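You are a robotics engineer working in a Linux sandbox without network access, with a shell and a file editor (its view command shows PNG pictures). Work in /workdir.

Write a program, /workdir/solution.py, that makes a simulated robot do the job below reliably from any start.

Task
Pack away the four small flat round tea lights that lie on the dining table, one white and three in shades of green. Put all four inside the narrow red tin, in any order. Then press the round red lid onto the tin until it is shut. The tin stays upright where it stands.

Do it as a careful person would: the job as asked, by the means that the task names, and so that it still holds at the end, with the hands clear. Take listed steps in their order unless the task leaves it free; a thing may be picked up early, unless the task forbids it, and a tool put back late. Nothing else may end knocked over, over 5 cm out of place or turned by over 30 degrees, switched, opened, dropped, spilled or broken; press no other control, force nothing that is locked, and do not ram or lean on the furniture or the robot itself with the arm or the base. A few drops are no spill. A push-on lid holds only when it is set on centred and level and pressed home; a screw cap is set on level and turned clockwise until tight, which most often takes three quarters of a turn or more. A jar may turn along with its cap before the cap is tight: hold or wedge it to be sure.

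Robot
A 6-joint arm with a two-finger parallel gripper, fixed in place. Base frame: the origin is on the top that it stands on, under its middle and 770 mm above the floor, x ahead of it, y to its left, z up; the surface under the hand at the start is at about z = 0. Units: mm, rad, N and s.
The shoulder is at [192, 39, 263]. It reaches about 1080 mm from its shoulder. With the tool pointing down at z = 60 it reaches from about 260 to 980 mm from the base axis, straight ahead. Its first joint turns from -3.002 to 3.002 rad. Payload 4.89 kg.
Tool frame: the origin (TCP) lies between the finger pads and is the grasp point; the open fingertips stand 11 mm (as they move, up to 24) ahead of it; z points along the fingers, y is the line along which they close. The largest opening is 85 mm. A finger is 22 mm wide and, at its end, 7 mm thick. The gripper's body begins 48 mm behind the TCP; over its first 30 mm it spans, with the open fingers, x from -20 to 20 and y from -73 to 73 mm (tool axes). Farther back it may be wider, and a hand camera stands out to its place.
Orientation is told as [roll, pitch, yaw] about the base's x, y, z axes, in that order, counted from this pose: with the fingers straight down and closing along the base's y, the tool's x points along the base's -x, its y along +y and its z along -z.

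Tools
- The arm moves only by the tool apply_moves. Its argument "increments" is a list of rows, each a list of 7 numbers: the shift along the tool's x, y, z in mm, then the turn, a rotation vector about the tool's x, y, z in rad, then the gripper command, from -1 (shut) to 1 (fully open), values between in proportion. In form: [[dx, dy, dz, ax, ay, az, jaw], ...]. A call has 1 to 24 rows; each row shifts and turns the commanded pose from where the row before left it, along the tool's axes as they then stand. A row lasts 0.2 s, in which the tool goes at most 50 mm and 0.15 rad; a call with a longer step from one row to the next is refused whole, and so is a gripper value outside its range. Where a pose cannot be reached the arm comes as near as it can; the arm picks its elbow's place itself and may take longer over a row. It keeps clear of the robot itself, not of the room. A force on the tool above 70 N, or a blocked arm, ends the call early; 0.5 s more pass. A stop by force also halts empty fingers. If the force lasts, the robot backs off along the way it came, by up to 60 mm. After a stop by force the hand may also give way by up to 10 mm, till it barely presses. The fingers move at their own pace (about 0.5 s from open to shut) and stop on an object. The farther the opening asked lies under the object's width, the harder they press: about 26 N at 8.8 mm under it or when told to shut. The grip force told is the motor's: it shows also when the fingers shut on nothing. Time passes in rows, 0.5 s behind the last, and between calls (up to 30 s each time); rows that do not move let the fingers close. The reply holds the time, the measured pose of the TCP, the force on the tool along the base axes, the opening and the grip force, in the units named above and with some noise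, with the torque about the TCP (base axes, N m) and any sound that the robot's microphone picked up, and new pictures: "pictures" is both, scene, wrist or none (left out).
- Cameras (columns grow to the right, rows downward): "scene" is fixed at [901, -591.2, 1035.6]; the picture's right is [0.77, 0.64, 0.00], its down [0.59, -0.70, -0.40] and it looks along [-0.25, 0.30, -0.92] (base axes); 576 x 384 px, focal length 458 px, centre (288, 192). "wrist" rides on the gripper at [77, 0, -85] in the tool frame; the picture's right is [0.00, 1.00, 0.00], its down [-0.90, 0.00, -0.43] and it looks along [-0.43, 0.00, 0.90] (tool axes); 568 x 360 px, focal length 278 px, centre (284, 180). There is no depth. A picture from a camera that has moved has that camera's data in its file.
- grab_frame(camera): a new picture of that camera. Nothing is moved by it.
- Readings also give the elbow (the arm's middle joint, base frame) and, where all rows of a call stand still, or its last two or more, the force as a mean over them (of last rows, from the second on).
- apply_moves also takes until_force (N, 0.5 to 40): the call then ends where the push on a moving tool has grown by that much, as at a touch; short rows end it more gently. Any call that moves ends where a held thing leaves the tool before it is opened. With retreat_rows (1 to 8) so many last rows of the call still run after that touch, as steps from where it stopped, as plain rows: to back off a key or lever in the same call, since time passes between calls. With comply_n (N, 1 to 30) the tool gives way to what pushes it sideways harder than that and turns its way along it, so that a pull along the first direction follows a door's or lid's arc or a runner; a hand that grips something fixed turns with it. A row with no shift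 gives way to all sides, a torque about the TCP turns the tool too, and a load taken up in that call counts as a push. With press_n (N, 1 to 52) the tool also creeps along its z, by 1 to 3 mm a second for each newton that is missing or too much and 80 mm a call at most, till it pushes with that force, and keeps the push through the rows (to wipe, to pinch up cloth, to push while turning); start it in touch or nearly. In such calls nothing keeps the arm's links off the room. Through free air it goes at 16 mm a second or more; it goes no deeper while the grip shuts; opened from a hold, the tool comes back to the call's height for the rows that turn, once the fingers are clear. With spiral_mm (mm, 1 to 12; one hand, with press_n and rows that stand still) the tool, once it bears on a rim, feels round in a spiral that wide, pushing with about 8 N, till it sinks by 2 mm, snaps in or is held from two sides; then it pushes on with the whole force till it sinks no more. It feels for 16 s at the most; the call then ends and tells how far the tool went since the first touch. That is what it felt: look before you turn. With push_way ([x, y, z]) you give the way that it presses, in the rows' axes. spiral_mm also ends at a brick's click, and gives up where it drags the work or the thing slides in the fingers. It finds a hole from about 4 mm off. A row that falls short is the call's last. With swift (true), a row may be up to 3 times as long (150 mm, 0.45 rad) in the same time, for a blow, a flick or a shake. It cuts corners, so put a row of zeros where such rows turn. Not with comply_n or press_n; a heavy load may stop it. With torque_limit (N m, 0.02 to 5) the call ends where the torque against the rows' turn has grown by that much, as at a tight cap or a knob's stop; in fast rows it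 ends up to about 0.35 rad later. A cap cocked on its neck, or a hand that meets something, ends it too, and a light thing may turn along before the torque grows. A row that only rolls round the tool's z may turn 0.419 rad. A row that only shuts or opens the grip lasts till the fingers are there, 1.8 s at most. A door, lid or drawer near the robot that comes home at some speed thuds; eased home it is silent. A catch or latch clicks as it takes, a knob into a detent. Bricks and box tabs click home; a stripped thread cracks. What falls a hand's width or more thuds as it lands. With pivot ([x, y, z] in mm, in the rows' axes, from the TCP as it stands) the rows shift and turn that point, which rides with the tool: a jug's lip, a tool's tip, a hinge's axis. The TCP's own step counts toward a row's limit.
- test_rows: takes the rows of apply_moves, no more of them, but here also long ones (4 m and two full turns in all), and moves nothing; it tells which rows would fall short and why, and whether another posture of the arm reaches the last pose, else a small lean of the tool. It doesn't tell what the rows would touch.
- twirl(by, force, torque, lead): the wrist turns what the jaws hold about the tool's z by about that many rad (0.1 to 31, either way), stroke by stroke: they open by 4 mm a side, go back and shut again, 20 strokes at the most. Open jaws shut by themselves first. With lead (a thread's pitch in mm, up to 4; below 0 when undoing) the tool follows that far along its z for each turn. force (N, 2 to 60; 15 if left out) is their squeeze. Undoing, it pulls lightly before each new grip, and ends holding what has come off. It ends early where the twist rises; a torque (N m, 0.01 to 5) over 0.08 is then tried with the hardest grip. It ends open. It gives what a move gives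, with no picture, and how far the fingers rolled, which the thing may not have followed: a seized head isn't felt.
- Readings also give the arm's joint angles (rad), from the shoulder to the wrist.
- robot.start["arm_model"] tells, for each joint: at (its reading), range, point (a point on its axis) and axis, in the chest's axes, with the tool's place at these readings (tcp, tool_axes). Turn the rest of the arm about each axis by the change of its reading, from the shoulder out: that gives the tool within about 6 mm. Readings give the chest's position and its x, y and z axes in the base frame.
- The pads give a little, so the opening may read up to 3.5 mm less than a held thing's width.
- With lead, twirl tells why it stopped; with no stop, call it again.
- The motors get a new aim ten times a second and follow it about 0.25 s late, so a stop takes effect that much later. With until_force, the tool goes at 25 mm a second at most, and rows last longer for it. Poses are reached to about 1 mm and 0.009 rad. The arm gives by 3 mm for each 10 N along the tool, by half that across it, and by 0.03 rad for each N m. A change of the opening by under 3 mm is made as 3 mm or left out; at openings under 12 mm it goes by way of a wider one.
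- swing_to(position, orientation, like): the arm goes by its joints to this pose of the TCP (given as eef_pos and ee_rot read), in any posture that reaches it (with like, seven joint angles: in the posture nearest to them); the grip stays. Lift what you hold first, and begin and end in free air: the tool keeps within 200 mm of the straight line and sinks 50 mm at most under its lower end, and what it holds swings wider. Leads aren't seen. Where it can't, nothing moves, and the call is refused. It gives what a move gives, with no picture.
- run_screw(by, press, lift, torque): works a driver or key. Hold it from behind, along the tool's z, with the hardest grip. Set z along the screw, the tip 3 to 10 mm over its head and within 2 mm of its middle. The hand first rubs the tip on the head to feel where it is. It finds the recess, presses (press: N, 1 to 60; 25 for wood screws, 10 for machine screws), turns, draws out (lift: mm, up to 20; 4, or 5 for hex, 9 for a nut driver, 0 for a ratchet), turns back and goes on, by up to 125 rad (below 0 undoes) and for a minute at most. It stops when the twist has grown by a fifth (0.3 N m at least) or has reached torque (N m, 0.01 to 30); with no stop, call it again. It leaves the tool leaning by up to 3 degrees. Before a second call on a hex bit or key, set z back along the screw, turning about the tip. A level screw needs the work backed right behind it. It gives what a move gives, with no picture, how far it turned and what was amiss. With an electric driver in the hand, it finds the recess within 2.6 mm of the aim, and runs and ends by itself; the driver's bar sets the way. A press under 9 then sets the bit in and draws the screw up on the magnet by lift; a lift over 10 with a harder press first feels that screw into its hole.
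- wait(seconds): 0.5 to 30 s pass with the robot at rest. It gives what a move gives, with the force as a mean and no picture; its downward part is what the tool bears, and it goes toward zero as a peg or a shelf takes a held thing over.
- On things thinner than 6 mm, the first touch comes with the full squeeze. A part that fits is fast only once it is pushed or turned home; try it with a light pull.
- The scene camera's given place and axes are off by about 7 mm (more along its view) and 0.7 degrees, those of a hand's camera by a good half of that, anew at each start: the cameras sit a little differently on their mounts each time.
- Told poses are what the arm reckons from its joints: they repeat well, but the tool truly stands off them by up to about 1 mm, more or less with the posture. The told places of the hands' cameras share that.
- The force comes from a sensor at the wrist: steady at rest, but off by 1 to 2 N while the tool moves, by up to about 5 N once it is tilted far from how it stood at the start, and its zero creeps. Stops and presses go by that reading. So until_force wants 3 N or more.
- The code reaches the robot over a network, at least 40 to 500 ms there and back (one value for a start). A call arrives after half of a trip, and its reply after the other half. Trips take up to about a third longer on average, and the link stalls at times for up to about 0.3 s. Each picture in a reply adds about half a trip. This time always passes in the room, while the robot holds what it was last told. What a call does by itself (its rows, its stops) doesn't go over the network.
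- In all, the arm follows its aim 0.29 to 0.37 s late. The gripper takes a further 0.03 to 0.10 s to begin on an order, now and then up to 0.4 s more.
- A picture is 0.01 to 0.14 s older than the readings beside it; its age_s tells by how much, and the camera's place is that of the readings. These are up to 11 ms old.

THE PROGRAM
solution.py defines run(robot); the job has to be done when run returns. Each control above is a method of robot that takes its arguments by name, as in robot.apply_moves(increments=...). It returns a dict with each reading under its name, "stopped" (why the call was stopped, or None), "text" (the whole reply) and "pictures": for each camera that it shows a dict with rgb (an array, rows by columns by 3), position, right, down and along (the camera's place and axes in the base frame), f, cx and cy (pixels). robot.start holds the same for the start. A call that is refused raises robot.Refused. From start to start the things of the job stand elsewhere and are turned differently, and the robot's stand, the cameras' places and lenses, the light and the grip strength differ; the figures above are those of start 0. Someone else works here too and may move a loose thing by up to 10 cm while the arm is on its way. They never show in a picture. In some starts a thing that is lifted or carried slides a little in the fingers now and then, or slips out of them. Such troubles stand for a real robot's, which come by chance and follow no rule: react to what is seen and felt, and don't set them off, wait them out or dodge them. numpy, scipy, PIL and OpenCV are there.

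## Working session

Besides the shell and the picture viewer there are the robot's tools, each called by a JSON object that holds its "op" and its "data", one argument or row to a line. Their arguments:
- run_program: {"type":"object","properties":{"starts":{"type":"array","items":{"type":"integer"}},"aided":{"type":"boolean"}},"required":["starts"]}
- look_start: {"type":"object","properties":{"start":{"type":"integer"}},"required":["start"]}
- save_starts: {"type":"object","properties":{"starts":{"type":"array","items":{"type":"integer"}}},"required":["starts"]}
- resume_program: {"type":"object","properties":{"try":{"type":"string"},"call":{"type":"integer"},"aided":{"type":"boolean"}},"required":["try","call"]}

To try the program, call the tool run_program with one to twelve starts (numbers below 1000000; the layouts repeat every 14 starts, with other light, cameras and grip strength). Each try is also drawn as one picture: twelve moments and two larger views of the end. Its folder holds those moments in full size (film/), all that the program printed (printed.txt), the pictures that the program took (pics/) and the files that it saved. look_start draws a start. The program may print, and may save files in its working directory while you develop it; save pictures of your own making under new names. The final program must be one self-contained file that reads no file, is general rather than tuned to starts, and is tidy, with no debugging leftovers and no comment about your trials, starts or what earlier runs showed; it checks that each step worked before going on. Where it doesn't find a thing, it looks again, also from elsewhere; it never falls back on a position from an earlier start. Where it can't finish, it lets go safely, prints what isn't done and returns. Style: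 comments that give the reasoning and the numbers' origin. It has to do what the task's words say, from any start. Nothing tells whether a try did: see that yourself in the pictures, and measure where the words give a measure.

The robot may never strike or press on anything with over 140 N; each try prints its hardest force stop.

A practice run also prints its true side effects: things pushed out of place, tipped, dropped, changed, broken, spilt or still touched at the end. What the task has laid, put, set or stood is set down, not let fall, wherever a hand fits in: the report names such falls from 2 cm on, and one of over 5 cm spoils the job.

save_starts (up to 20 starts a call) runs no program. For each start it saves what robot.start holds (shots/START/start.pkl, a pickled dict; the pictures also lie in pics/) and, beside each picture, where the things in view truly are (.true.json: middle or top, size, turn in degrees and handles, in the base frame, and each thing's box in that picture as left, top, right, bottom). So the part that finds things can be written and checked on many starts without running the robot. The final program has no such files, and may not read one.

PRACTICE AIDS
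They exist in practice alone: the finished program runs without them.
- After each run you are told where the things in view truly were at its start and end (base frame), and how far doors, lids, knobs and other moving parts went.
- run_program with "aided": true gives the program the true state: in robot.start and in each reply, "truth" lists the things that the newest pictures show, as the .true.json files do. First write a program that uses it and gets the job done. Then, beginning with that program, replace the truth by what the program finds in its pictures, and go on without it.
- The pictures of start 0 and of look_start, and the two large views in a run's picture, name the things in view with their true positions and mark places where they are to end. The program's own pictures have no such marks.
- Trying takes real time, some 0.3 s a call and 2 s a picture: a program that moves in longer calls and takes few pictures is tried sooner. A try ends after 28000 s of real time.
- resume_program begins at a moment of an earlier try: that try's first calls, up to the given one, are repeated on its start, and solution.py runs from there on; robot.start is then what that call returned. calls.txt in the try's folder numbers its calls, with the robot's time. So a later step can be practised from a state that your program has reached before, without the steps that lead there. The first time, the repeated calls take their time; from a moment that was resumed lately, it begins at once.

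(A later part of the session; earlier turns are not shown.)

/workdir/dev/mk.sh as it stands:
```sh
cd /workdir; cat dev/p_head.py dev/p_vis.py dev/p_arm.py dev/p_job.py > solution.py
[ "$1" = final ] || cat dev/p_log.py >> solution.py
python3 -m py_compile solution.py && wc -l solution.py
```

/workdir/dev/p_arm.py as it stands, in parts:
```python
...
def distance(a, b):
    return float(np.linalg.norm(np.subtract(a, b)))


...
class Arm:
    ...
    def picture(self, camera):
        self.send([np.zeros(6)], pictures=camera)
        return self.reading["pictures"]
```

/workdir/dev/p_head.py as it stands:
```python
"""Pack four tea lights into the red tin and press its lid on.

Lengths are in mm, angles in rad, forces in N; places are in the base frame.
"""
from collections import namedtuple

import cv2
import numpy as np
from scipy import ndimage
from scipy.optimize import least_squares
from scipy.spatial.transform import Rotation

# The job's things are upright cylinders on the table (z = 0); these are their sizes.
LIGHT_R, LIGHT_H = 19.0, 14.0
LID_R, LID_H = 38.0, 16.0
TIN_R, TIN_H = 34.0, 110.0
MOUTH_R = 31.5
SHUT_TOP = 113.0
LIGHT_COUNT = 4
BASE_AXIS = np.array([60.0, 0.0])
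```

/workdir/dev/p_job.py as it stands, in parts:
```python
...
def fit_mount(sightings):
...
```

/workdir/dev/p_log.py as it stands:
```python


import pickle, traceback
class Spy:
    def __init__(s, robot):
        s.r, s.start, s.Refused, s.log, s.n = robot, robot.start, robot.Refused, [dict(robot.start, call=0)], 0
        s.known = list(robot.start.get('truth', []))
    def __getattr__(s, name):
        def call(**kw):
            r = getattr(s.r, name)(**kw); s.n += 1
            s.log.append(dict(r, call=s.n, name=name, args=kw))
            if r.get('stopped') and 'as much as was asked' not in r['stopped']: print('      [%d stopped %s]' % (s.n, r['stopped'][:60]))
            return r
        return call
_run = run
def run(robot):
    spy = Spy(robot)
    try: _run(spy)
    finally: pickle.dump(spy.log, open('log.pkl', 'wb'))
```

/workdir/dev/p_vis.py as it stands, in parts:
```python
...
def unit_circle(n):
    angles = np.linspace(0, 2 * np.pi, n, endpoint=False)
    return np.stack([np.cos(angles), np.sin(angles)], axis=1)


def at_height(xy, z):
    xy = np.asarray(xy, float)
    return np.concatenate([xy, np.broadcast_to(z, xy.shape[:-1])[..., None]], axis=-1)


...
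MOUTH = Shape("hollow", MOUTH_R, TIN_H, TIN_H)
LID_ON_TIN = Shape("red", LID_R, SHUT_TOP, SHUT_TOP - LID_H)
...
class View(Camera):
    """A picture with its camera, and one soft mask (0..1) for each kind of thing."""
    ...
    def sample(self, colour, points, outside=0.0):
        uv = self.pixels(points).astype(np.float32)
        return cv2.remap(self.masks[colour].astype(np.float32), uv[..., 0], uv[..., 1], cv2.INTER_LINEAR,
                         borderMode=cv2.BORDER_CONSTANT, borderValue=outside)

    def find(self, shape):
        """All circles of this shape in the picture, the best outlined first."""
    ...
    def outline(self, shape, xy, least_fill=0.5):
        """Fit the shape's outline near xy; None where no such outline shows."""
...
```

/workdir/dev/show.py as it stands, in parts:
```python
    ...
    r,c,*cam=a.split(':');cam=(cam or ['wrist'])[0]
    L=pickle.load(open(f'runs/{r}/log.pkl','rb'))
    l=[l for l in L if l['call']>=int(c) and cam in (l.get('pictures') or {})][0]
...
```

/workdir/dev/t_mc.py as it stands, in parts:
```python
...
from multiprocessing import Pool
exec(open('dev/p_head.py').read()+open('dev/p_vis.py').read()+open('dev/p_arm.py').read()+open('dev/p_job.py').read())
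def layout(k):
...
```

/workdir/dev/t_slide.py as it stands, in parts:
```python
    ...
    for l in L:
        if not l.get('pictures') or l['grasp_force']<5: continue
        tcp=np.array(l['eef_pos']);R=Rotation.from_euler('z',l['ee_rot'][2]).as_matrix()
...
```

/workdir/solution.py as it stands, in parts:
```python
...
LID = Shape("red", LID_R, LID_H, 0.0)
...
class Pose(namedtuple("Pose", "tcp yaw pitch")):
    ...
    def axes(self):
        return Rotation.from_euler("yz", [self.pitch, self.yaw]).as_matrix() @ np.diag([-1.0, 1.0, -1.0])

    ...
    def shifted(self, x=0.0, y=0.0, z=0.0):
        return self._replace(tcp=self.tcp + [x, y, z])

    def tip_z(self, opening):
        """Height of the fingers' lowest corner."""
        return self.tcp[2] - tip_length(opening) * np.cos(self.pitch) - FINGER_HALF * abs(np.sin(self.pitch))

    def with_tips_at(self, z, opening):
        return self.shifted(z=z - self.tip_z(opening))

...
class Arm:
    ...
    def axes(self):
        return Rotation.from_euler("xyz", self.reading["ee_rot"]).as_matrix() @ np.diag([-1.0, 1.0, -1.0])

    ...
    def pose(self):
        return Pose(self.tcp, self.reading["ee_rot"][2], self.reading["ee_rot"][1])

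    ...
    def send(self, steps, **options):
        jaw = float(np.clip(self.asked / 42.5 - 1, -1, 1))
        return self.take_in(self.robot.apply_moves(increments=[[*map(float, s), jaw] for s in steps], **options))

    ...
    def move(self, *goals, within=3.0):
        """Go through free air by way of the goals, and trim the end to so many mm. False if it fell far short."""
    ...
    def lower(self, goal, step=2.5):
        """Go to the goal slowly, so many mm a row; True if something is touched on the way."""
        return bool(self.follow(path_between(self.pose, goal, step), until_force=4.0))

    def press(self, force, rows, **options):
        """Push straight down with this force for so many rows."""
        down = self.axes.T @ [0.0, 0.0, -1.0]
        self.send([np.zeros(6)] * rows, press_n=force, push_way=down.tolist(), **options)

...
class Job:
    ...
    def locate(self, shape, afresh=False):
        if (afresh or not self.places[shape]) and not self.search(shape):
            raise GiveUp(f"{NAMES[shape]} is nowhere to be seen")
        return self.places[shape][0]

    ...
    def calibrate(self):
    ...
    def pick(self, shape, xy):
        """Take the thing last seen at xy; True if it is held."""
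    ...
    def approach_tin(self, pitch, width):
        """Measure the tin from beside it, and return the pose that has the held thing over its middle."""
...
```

View /workdir/my/a.png

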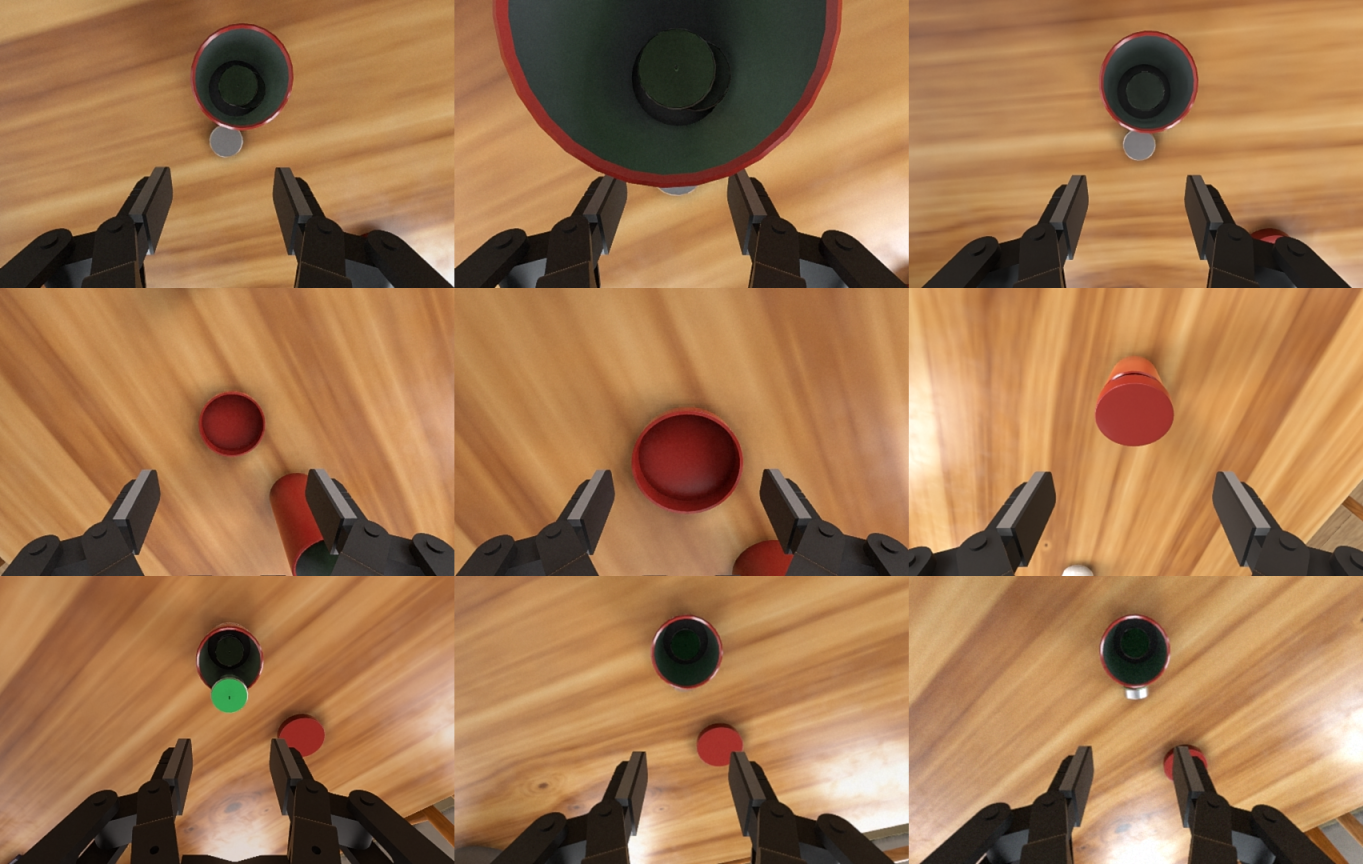

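```bash
cd /workdir && cat > dev/x_tol.py <<'E'
def _run(robot):
    job = Job(robot); arm = job.arm
    job.calibrate()
    while not job.pick(LID, job.locate(LID)): pass
    out = []
    for dx, dy in ((2,0),(-2,0),(0,2),(0,-2),(3,0),(-3,0),(0,3),(0,-3),(4.5,0),(0,-4.5),(-6,0)):
        over = job.approach_tin(job.grasp.pitch, 76)
        t0 = job.tin
        over = over.shifted(*(over.axes @ [dx, dy, 0]))
        arm.move(over.with_tips_at(120, 76), within=0.6)
        arm.lower(over.with_tips_at(96, 76), step=1.25)
        z = arm.pose.tip_z(76); z2 = None
        if z > 110:
            arm.press(10, 10, spiral_mm=4); z2 = round(arm.pose.tip_z(76), 1)
        out.append(f"({dx},{dy}) {z:.1f} {z2}")
        if arm.snapped: out.append('snap'); break
    print('; '.join(out))
E
sh dev/mk.sh; cat dev/x_tol.py >> solution.py
```

```text
763 solution.py
```

{"op": "run_program", "data": {
  "starts": [39,41,44],
  "aided": true
}}

```text
start 39: the program ran to its end; ended at 159 s after 78 calls; force stops 0; side effects: tea tin/cap is still touched; picture: runs/016_start39/film.png
truly, at the start (base frame, mm): tea light middle [85.0, 791.0, 7.0], turned 79.0 degrees; storage tin middle [223.0, 692.0, 55.0], turned -174.0 degrees; tea light middle [311.0, 884.0, 7.0], turned 32.0 degrees; tea light middle [157.0, 584.0, 7.0], turned -64.0 degrees; tea light middle [389.0, 672.0, 7.0], turned -45.0 degrees
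truly, at the end (base frame, mm): tea light middle [85.0, 791.0, 7.0], turned 79.0 degrees; storage tin middle [227.0, 695.0, 55.0], turned -174.0 degrees; tea light middle [311.0, 884.0, 7.0], turned 32.0 degrees; tea light middle [157.0, 584.0, 7.0], turned -64.0 degrees; tea light middle [389.0, 672.0, 7.0], turned -45.0 degrees; storage tin lid middle [228.0, 689.0, 117.0], turned -39.0 degrees; salt dish middle [502.0, 926.0, 14.0], turned -45.0 degrees
      [29 stopped stopped in row 10: it sank and bears again, or is held from ]
(2,0) 101.2 None; (-2,0) 112.1 101.3; (0,2) 112.1 111.7; (0,-2) 97.3 None; (3,0) 109.3 None; (-3,0) 106.0 None; (0,3) 109.1 None; (0,-3) 96.9 None; (4.5,0) 108.8 None; (0,-4.5) 107.9 None; (-6,0) 106.6 None

start 41: the program ran to its end; ended at 85 s after 39 calls; force stops 0; side effects: tea tin/cap is still touched; picture: runs/016_start41/film.png
truly, at the start (base frame, mm): tea light middle [200.0, 596.0, 7.0], turned -86.0 degrees; storage tin middle [219.0, 861.0, 55.0], turned 116.0 degrees; tea light middle [327.0, 851.0, 7.0], turned 115.0 degrees; tea light middle [360.0, 937.0, 7.0], turned 111.0 degrees; tea light middle [460.0, 742.0, 7.0], turned -45.0 degrees
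truly, at the end (base frame, mm): tea light middle [200.0, 596.0, 7.0], turned -86.0 degrees; storage tin middle [218.0, 863.0, 56.0], turned 112.0 degrees; tea light middle [327.0, 851.0, 7.0], turned 115.0 degrees; tea light middle [360.0, 937.0, 7.0], turned 111.0 degrees; tea light middle [460.0, 742.0, 7.0], turned -45.0 degrees; storage tin lid middle [218.0, 865.0, 106.0], turned -30.0 degrees; salt dish middle [573.0, 997.0, 14.0], turned -45.0 degrees
      [25 stopped stopped in row 10: it sank and bears again, or is held from ]
      [33 stopped stopped in row 10: it sank and bears again, or is held from ]
      [39 stopped stopped in row 10: it sank and bears again, or is held from ]
(2,0) 110.9 104.2; (-2,0) 116.7 102.4; (0,2) 113.7 98.5; snap

start 44: the program ran to its end; ended at 241 s after 91 calls; force stops 0; side effects: tea tin/cap is still touched; picture: runs/016_start44/film.png
truly, at the start (base frame, mm): tea light middle [100.0, 573.0, 7.0], turned -166.0 degrees; storage tin middle [179.0, 698.0, 55.0], turned 162.0 degrees; tea light middle [291.0, 913.0, 7.0], turned -44.0 degrees; tea light middle [298.0, 814.0, 7.0], turned 134.0 degrees; tea light middle [389.0, 672.0, 7.0], turned -45.0 degrees; storage tin lid middle [311.0, 566.0, 8.0], turned -45.0 degrees
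truly, at the end (base frame, mm): tea light middle [100.0, 573.0, 7.0], turned -166.0 degrees; storage tin middle [186.0, 699.0, 55.0], turned 164.0 degrees; tea light middle [291.0, 913.0, 7.0], turned -44.0 degrees; tea light middle [298.0, 814.0, 7.0], turned 134.0 degrees; tea light middle [389.0, 672.0, 7.0], turned -45.0 degrees; storage tin lid middle [188.0, 693.0, 118.0], turned -33.0 degrees; salt dish middle [502.0, 926.0, 14.0], turned -45.0 degrees
      [61 stopped stopped in row 10: it sank and bears again, or is held from ]
      [66 stopped stopped in row 10: it sank and bears again, or is held from ]
      [79 stopped stopped in row 10: it sank and bears again, or is held from ]
      [87 stopped stopped in row 10: it sank and bears again, or is held from ]
(2,0) 111.6 100.4; (-2,0) 112.2 100.6; (0,2) 112.0 111.5; (0,-2) 100.4 None; (3,0) 111.1 104.0; (-3,0) 117.7 104.2; (0,3) 116.0 108.3; (0,-3) 110.6 109.6; (4.5,0) 110.8 103.2; (0,-4.5) 117.2 109.8; (-6,0) 109.9 None
```

```bash
cd /workdir && cat > dev/x_tol.py <<'E'
def _run(robot):
    job = Job(robot); arm = job.arm
    job.calibrate()
    while not job.pick(LID, job.locate(LID)): pass
    out = []
    over0 = job.approach_tin(job.grasp.pitch, 76)
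    for dx, dy in ((0,2.5),(0,-3),(0,0),(2.5,0),(-2.5,0),(2,2),(0,0)):
        over = over0.shifted(*(over0.axes @ [dx, dy, 0]))
        arm.move(over.with_tips_at(118, 76), within=0.6)
        arm.send([np.zeros(6)] * 3)
        t0 = np.array(arm.reading['ft_torque']); f0 = np.array(arm.reading['contact_force'])
        arm.lower(over.with_tips_at(96, 76), step=1.0)
        z = arm.pose.tip_z(76); f1 = arm.reading['contact_force'][2]
        arm.press(4, 4)
        t = np.array(arm.reading['ft_torque']) - t0; f = np.array(arm.reading['contact_force']) - f0
        r = arm.axes.T @ np.array([-t[1], t[0], 0]) * 1000 / max(f[2], 1)
        out.append(f"({dx},{dy}) z{z:.1f}>{arm.pose.tip_z(76):.1f} f{f1:.0f}>{f[2]:.1f} r({r[0]:.0f},{r[1]:.0f})")
        if arm.snapped: out.append('snap'); break
    print('; '.join(out))
E
sh dev/mk.sh; cat dev/x_tol.py >> solution.py
```

```text
763 solution.py
```

{"op": "run_program", "data": {
  "starts": [39,41,44,48],
  "aided": true
}}

```text
start 39: the program ran to its end; ended at 103 s after 62 calls; force stops 0; side effects: tea tin/cap is still touched; picture: runs/017_start39/film.png
truly, at the start (base frame, mm): tea light middle [85.0, 791.0, 7.0], turned 79.0 degrees; storage tin middle [223.0, 692.0, 55.0], turned -174.0 degrees; tea light middle [311.0, 884.0, 7.0], turned 32.0 degrees; tea light middle [157.0, 584.0, 7.0], turned -64.0 degrees; tea light middle [389.0, 672.0, 7.0], turned -45.0 degrees
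truly, at the end (base frame, mm): tea light middle [85.0, 791.0, 7.0], turned 79.0 degrees; storage tin middle [225.0, 695.0, 55.0], turned -174.0 degrees; tea light middle [311.0, 884.0, 7.0], turned 32.0 degrees; tea light middle [157.0, 584.0, 7.0], turned -64.0 degrees; tea light middle [389.0, 672.0, 7.0], turned -45.0 degrees; storage tin lid middle [224.0, 693.0, 117.0], turned -35.0 degrees; salt dish middle [502.0, 926.0, 14.0], turned -45.0 degrees
(0,2.5) z112.3>112.2 f1>3.1 r(35,-10); (0,-3) z113.0>112.7 f2>4.6 r(26,35); (0,0) z101.5>101.2 f0>3.8 r(13,16); (2.5,0) z112.4>112.0 f0>3.7 r(-38,-35); (-2.5,0) z112.8>111.7 f-0>3.5 r(49,-14); (2,2) z101.8>101.6 f1>4.2 r(-21,17); (0,0) z111.5>111.1 f0>3.9 r(46,-10)

start 41: the program ran to its end; ended at 97 s after 57 calls; force stops 0; side effects: tea tin/cap is still touched; picture: runs/017_start41/film.png
truly, at the start (base frame, mm): tea light middle [200.0, 596.0, 7.0], turned -86.0 degrees; storage tin middle [219.0, 861.0, 55.0], turned 116.0 degrees; tea light middle [327.0, 851.0, 7.0], turned 115.0 degrees; tea light middle [360.0, 937.0, 7.0], turned 111.0 degrees; tea light middle [460.0, 742.0, 7.0], turned -45.0 degrees
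truly, at the end (base frame, mm): tea light middle [200.0, 596.0, 7.0], turned -86.0 degrees; storage tin middle [219.0, 862.0, 55.0], turned 116.0 degrees; tea light middle [327.0, 851.0, 7.0], turned 115.0 degrees; tea light middle [360.0, 937.0, 7.0], turned 111.0 degrees; tea light middle [460.0, 742.0, 7.0], turned -45.0 degrees; storage tin lid middle [219.0, 862.0, 107.0], turned -29.0 degrees; salt dish middle [573.0, 997.0, 14.0], turned -45.0 degrees
(0,2.5) z110.7>110.5 f2>4.3 r(-7,-27); (0,-3) z110.5>110.4 f1>4.1 r(13,27); (0,0) z99.0>98.9 f1>5.1 r(-16,-21); (2.5,0) z110.5>109.7 f0>4.3 r(-29,4); (-2.5,0) z111.2>110.9 f1>4.3 r(41,-5); (2,2) z110.7>110.7 f1>4.2 r(-14,-46); (0,0) z99.4>99.2 f1>4.3 r(28,-9)

start 44: the program ran to its end; ended at 112 s after 66 calls; force stops 0; side effects: tea tin/cap is still touched; picture: runs/017_start44/film.png
truly, at the start (base frame, mm): tea light middle [100.0, 573.0, 7.0], turned -166.0 degrees; storage tin middle [179.0, 698.0, 55.0], turned 162.0 degrees; tea light middle [291.0, 913.0, 7.0], turned -44.0 degrees; tea light middle [298.0, 814.0, 7.0], turned 134.0 degrees; tea light middle [389.0, 672.0, 7.0], turned -45.0 degrees; storage tin lid middle [311.0, 566.0, 8.0], turned -45.0 degrees
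truly, at the end (base frame, mm): tea light middle [100.0, 573.0, 7.0], turned -166.0 degrees; storage tin middle [180.0, 697.0, 55.0], turned 162.0 degrees; tea light middle [291.0, 913.0, 7.0], turned -44.0 degrees; tea light middle [298.0, 814.0, 7.0], turned 134.0 degrees; tea light middle [389.0, 672.0, 7.0], turned -45.0 degrees; storage tin lid middle [180.0, 698.0, 107.0], turned -30.0 degrees; salt dish middle [502.0, 926.0, 14.0], turned -45.0 degrees
(0,2.5) z112.2>112.0 f1>4.3 r(15,-34); (0,-3) z112.7>112.4 f1>4.3 r(-11,41); (0,0) z101.0>100.8 f1>4.9 r(-1,16); (2.5,0) z111.1>110.1 f0>3.0 r(-26,-9); (-2.5,0) z113.9>113.1 f0>3.3 r(54,11); (2,2) z112.2>112.0 f1>4.4 r(12,-38); (0,0) z101.3>100.8 f2>4.1 r(22,-1)

start 48: the program ran to its end; ended at 109 s after 61 calls; force stops 0; side effects: tea tin/cap is still touched; picture: runs/017_start48/film.png
truly, at the start (base frame, mm): tea light middle [886.0, 423.0, 7.0], turned 19.0 degrees; storage tin middle [751.0, 399.0, 55.0], turned -151.0 degrees; tea light middle [826.0, 514.0, 7.0], turned 49.0 degrees; tea light middle [951.0, 408.0, 7.0], turned -78.0 degrees; tea light middle [850.0, 200.0, 7.0], turned -90.0 degrees
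truly, at the end (base frame, mm): tea light middle [886.0, 423.0, 7.0], turned 19.0 degrees; storage tin middle [750.0, 399.0, 56.0], turned -151.0 degrees; tea light middle [826.0, 514.0, 7.0], turned 49.0 degrees; tea light middle [951.0, 408.0, 7.0], turned -78.0 degrees; tea light middle [850.0, 200.0, 7.0], turned -90.0 degrees; storage tin lid middle [751.0, 400.0, 107.0], turned -76.0 degrees; salt dish middle [1110.0, 300.0, 14.0], turned -90.0 degrees
(0,2.5) z101.3>101.2 f2>3.7 r(2,2); (0,-3) z112.7>112.6 f1>4.7 r(15,27); (0,0) z101.5>101.3 f1>4.4 r(-14,-5); (2.5,0) z105.8>105.7 f1>3.8 r(5,28); (-2.5,0) z104.6>104.0 f1>3.2 r(44,22); (2,2) z112.1>110.2 f1>1.1 r(-77,12); (0,0) z102.3>101.7 f0>4.0 r(-7,14)
```

```bash
cd /workdir && cat > dev/t_stray.py <<'E'
import pickle,sys,time
exec(open('dev/p_head.py').read()+open('dev/p_vis.py').read()+open('dev/p_arm.py').read()+open('dev/p_job.py').read())
def find_patch(views, middle, tin, show=4):
    cell = 3.0
    grid = middle + cell * np.stack(np.mgrid[-130:131, -130:131], axis=-1)
    from_tin = np.linalg.norm(grid - tin, axis=-1)
    away = cell * np.hypot(*np.mgrid[-13:14, -13:14])
    spot, ring = np.exp(-away ** 2 / (2 * 8.0 ** 2)), (away >= 28) & (away <= 38)
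    kernel = spot / spot.sum() - 3 * ring / ring.sum()
    levels = [14, 22, 30, 38, TIN_H + LIGHT_H]
    votes = []
    for z in levels:
        scores = np.sort([cv2.filter2D(view.sample("wax", at_height(grid, z)), -1, kernel) for view in views], axis=0)
        votes.append(scores[-3] * (from_tin < TIN_R + 10 if z > TIN_H else from_tin > TIN_R + 7))
    votes=np.array(votes);out=[]
    for _ in range(show):
        k,i,j=np.unravel_index(votes.argmax(),votes.shape);out.append((grid[i,j].round().tolist(),levels[k],round(float(votes[k,i,j]),2)))
        votes[:,np.linalg.norm(grid-grid[i,j],axis=-1)<35]=0
    return out
for r in sys.argv[1:]:
    L=pickle.load(open(f'runs/{r}/log.pkl','rb'))
    W=[l for l in L if 'wrist' in (l.get('pictures') or {})]
    S=[]
    for l in W[1:7]:
        v=View(l['pictures']['wrist']);m=[c for c in v.find(MOUTH) if c.support>.8]
        if m and len(S)<5: S.append((v.picture,m[0]))
    mount,tin,_=fit_mount(S)
    st=[l for l in W if 'scene' in l['pictures'] and abs(l['eef_pos'][2]-311)<4][:7]
    t0=time.time()
    print(r,[l['call'] for l in st],'tin',tin.round(),find_patch([View(l['pictures']['wrist'],mount) for l in st],tin,tin),round(time.time()-t0,1))
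    print('     truth',sorted({(tuple(t['centre']),t['tilt'],t['name'][:4]) for l in st[-3:] for t in l['truth'] if t['name'] in('tea light','salt dish') and distance(t['centre'][:2],tin)>25}))
E
python3 dev/t_stray.py 015_start30 015_start31 015_start34 015_start35 015_start37
```

```text
015_start30 [72, 74, 76, 78, 80, 83, 85] tin [179. 697.] [([176.0, 694.0], 124.0, 0.03), ([173.0, 763.0], 22, 0.02), ([137.0, 712.0], 38, 0.02), ([467.0, 916.0], 30, 0.01)] 0.3
     truth [((502.0, 926.0, 14.0), 0, 'salt')]
015_start31 [67, 69, 71, 73, 75, 78, 80] tin [189. 689.] [([213.0, 641.0], 22, 0.9), ([477.0, 920.0], 22, 0.38), ([180.0, 704.0], 124.0, 0.07), ([252.0, 683.0], 38, 0.0)] 0.3
     truth [((213.0, 643.0, 18.0), 134, 'tea '), ((502.0, 926.0, 14.0), 0, 'salt')]
015_start34 [68, 70, 72, 74, 76, 79, 81] tin [750. 399.] [([672.0, 741.0], 14, 0.01), ([963.0, 543.0], 22, 0.01), ([744.0, 429.0], 124.0, 0.01), ([771.0, 363.0], 30, 0.0)] 0.3
     truth [((1110.0, 300.0, 14.0), 0, 'salt')]
015_start35 [67, 69, 71, 73, 75, 78, 80] tin [205. 763.] [([214.0, 700.0], 22, 0.61), ([490.0, 907.0], 22, 0.11), ([166.0, 706.0], 14, 0.08), ([208.0, 775.0], 124.0, 0.06)] 0.2
     truth [((212.0, 698.0, 19.0), 90, 'tea '), ((502.0, 926.0, 14.0), 0, 'salt')]
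015_start37 [81, 83, 85, 87, 89, 92, 94] tin [819. 312.] [([1209.0, 288.0], 30, 0.03), ([819.0, 321.0], 124.0, 0.02), ([786.0, 285.0], 124.0, 0.01), ([1041.0, 45.0], 38, 0.0)] 0.2
     truth []
```

```bash
cd /workdir && cat > dev/t_ring.py <<'E'
import pickle,sys,glob
exec(open('dev/p_head.py').read()+open('dev/p_vis.py').read()+open('dev/p_arm.py').read())
up=[];dn=[];on=[]
for f in sorted(glob.glob('runs/01[0135]_*/log.pkl')):
    for l in pickle.load(open(f,'rb')):
        if 'wrist' not in (l.get('pictures') or {}) or l['grasp_force']>5 or not l.get('truth'): continue
        t=[t for t in l['truth'] if t['name']=='storage tin lid']
        if not t or distance(t[0]['centre'][:2],l['eef_pos'][:2])>25: continue
        t=t[0];v=View(l['pictures']['wrist'])
        if t['centre'][2]>100:
            c=v.find(LID_ON_TIN);on.append((round(c[0].support,2),round(distance(c[0].xy,t['centre'][:2])),t['tilt']) if c else None);continue
        if not 100<l['eef_pos'][2]<200: continue
        c=v.outline(LID,np.array(t['centre'][:2]))
        if c is None: continue
        v.masks['b']=cv2.GaussianBlur(v.picture['rgb'][...,0].astype(np.float32),(0,0),.6)
        radii=np.arange(0,34,2.)
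        prof=v.sample('b',at_height(c.xy+unit_circle(72)[:,None]*radii[:,None],LID_H))
        feat=np.median(prof[:,radii>=20].min(axis=1))/np.median(prof[:,radii<14])
        (dn if t['tilt']>90 else up).append(round(float(feat),2))
print('up',len(up),sorted(up)[:6],'down',len(dn),sorted(dn)[-6:]);print(on)
E
python3 dev/t_ring.py
```

```text
up 36 [0.98, 0.99, 0.99, 0.99, 0.99, 0.99] down 17 [0.61, 0.62, 0.62, 0.62, 0.62, 0.63]
[(np.float64(0.88), 2, 0), (np.float64(0.88), 4, 0), (np.float64(0.82), 4, 0), (np.float64(0.79), 3, 0), (np.float64(0.85), 7, 0), (np.float64(0.82), 5, 0), (np.float64(0.79), 6, 0), (np.float64(0.9), 4, 0), (np.float64(0.78), 1, 15), (np.float64(0.76), 2, 15), (np.float64(0.74), 1, 15), (np.float64(0.76), 2, 15), (np.float64(0.79), 1, 15), (np.float64(0.75), 1, 15), (np.float64(0.75), 1, 15), (np.float64(0.75), 2, 15), (np.float64(0.74), 1, 15)]
```

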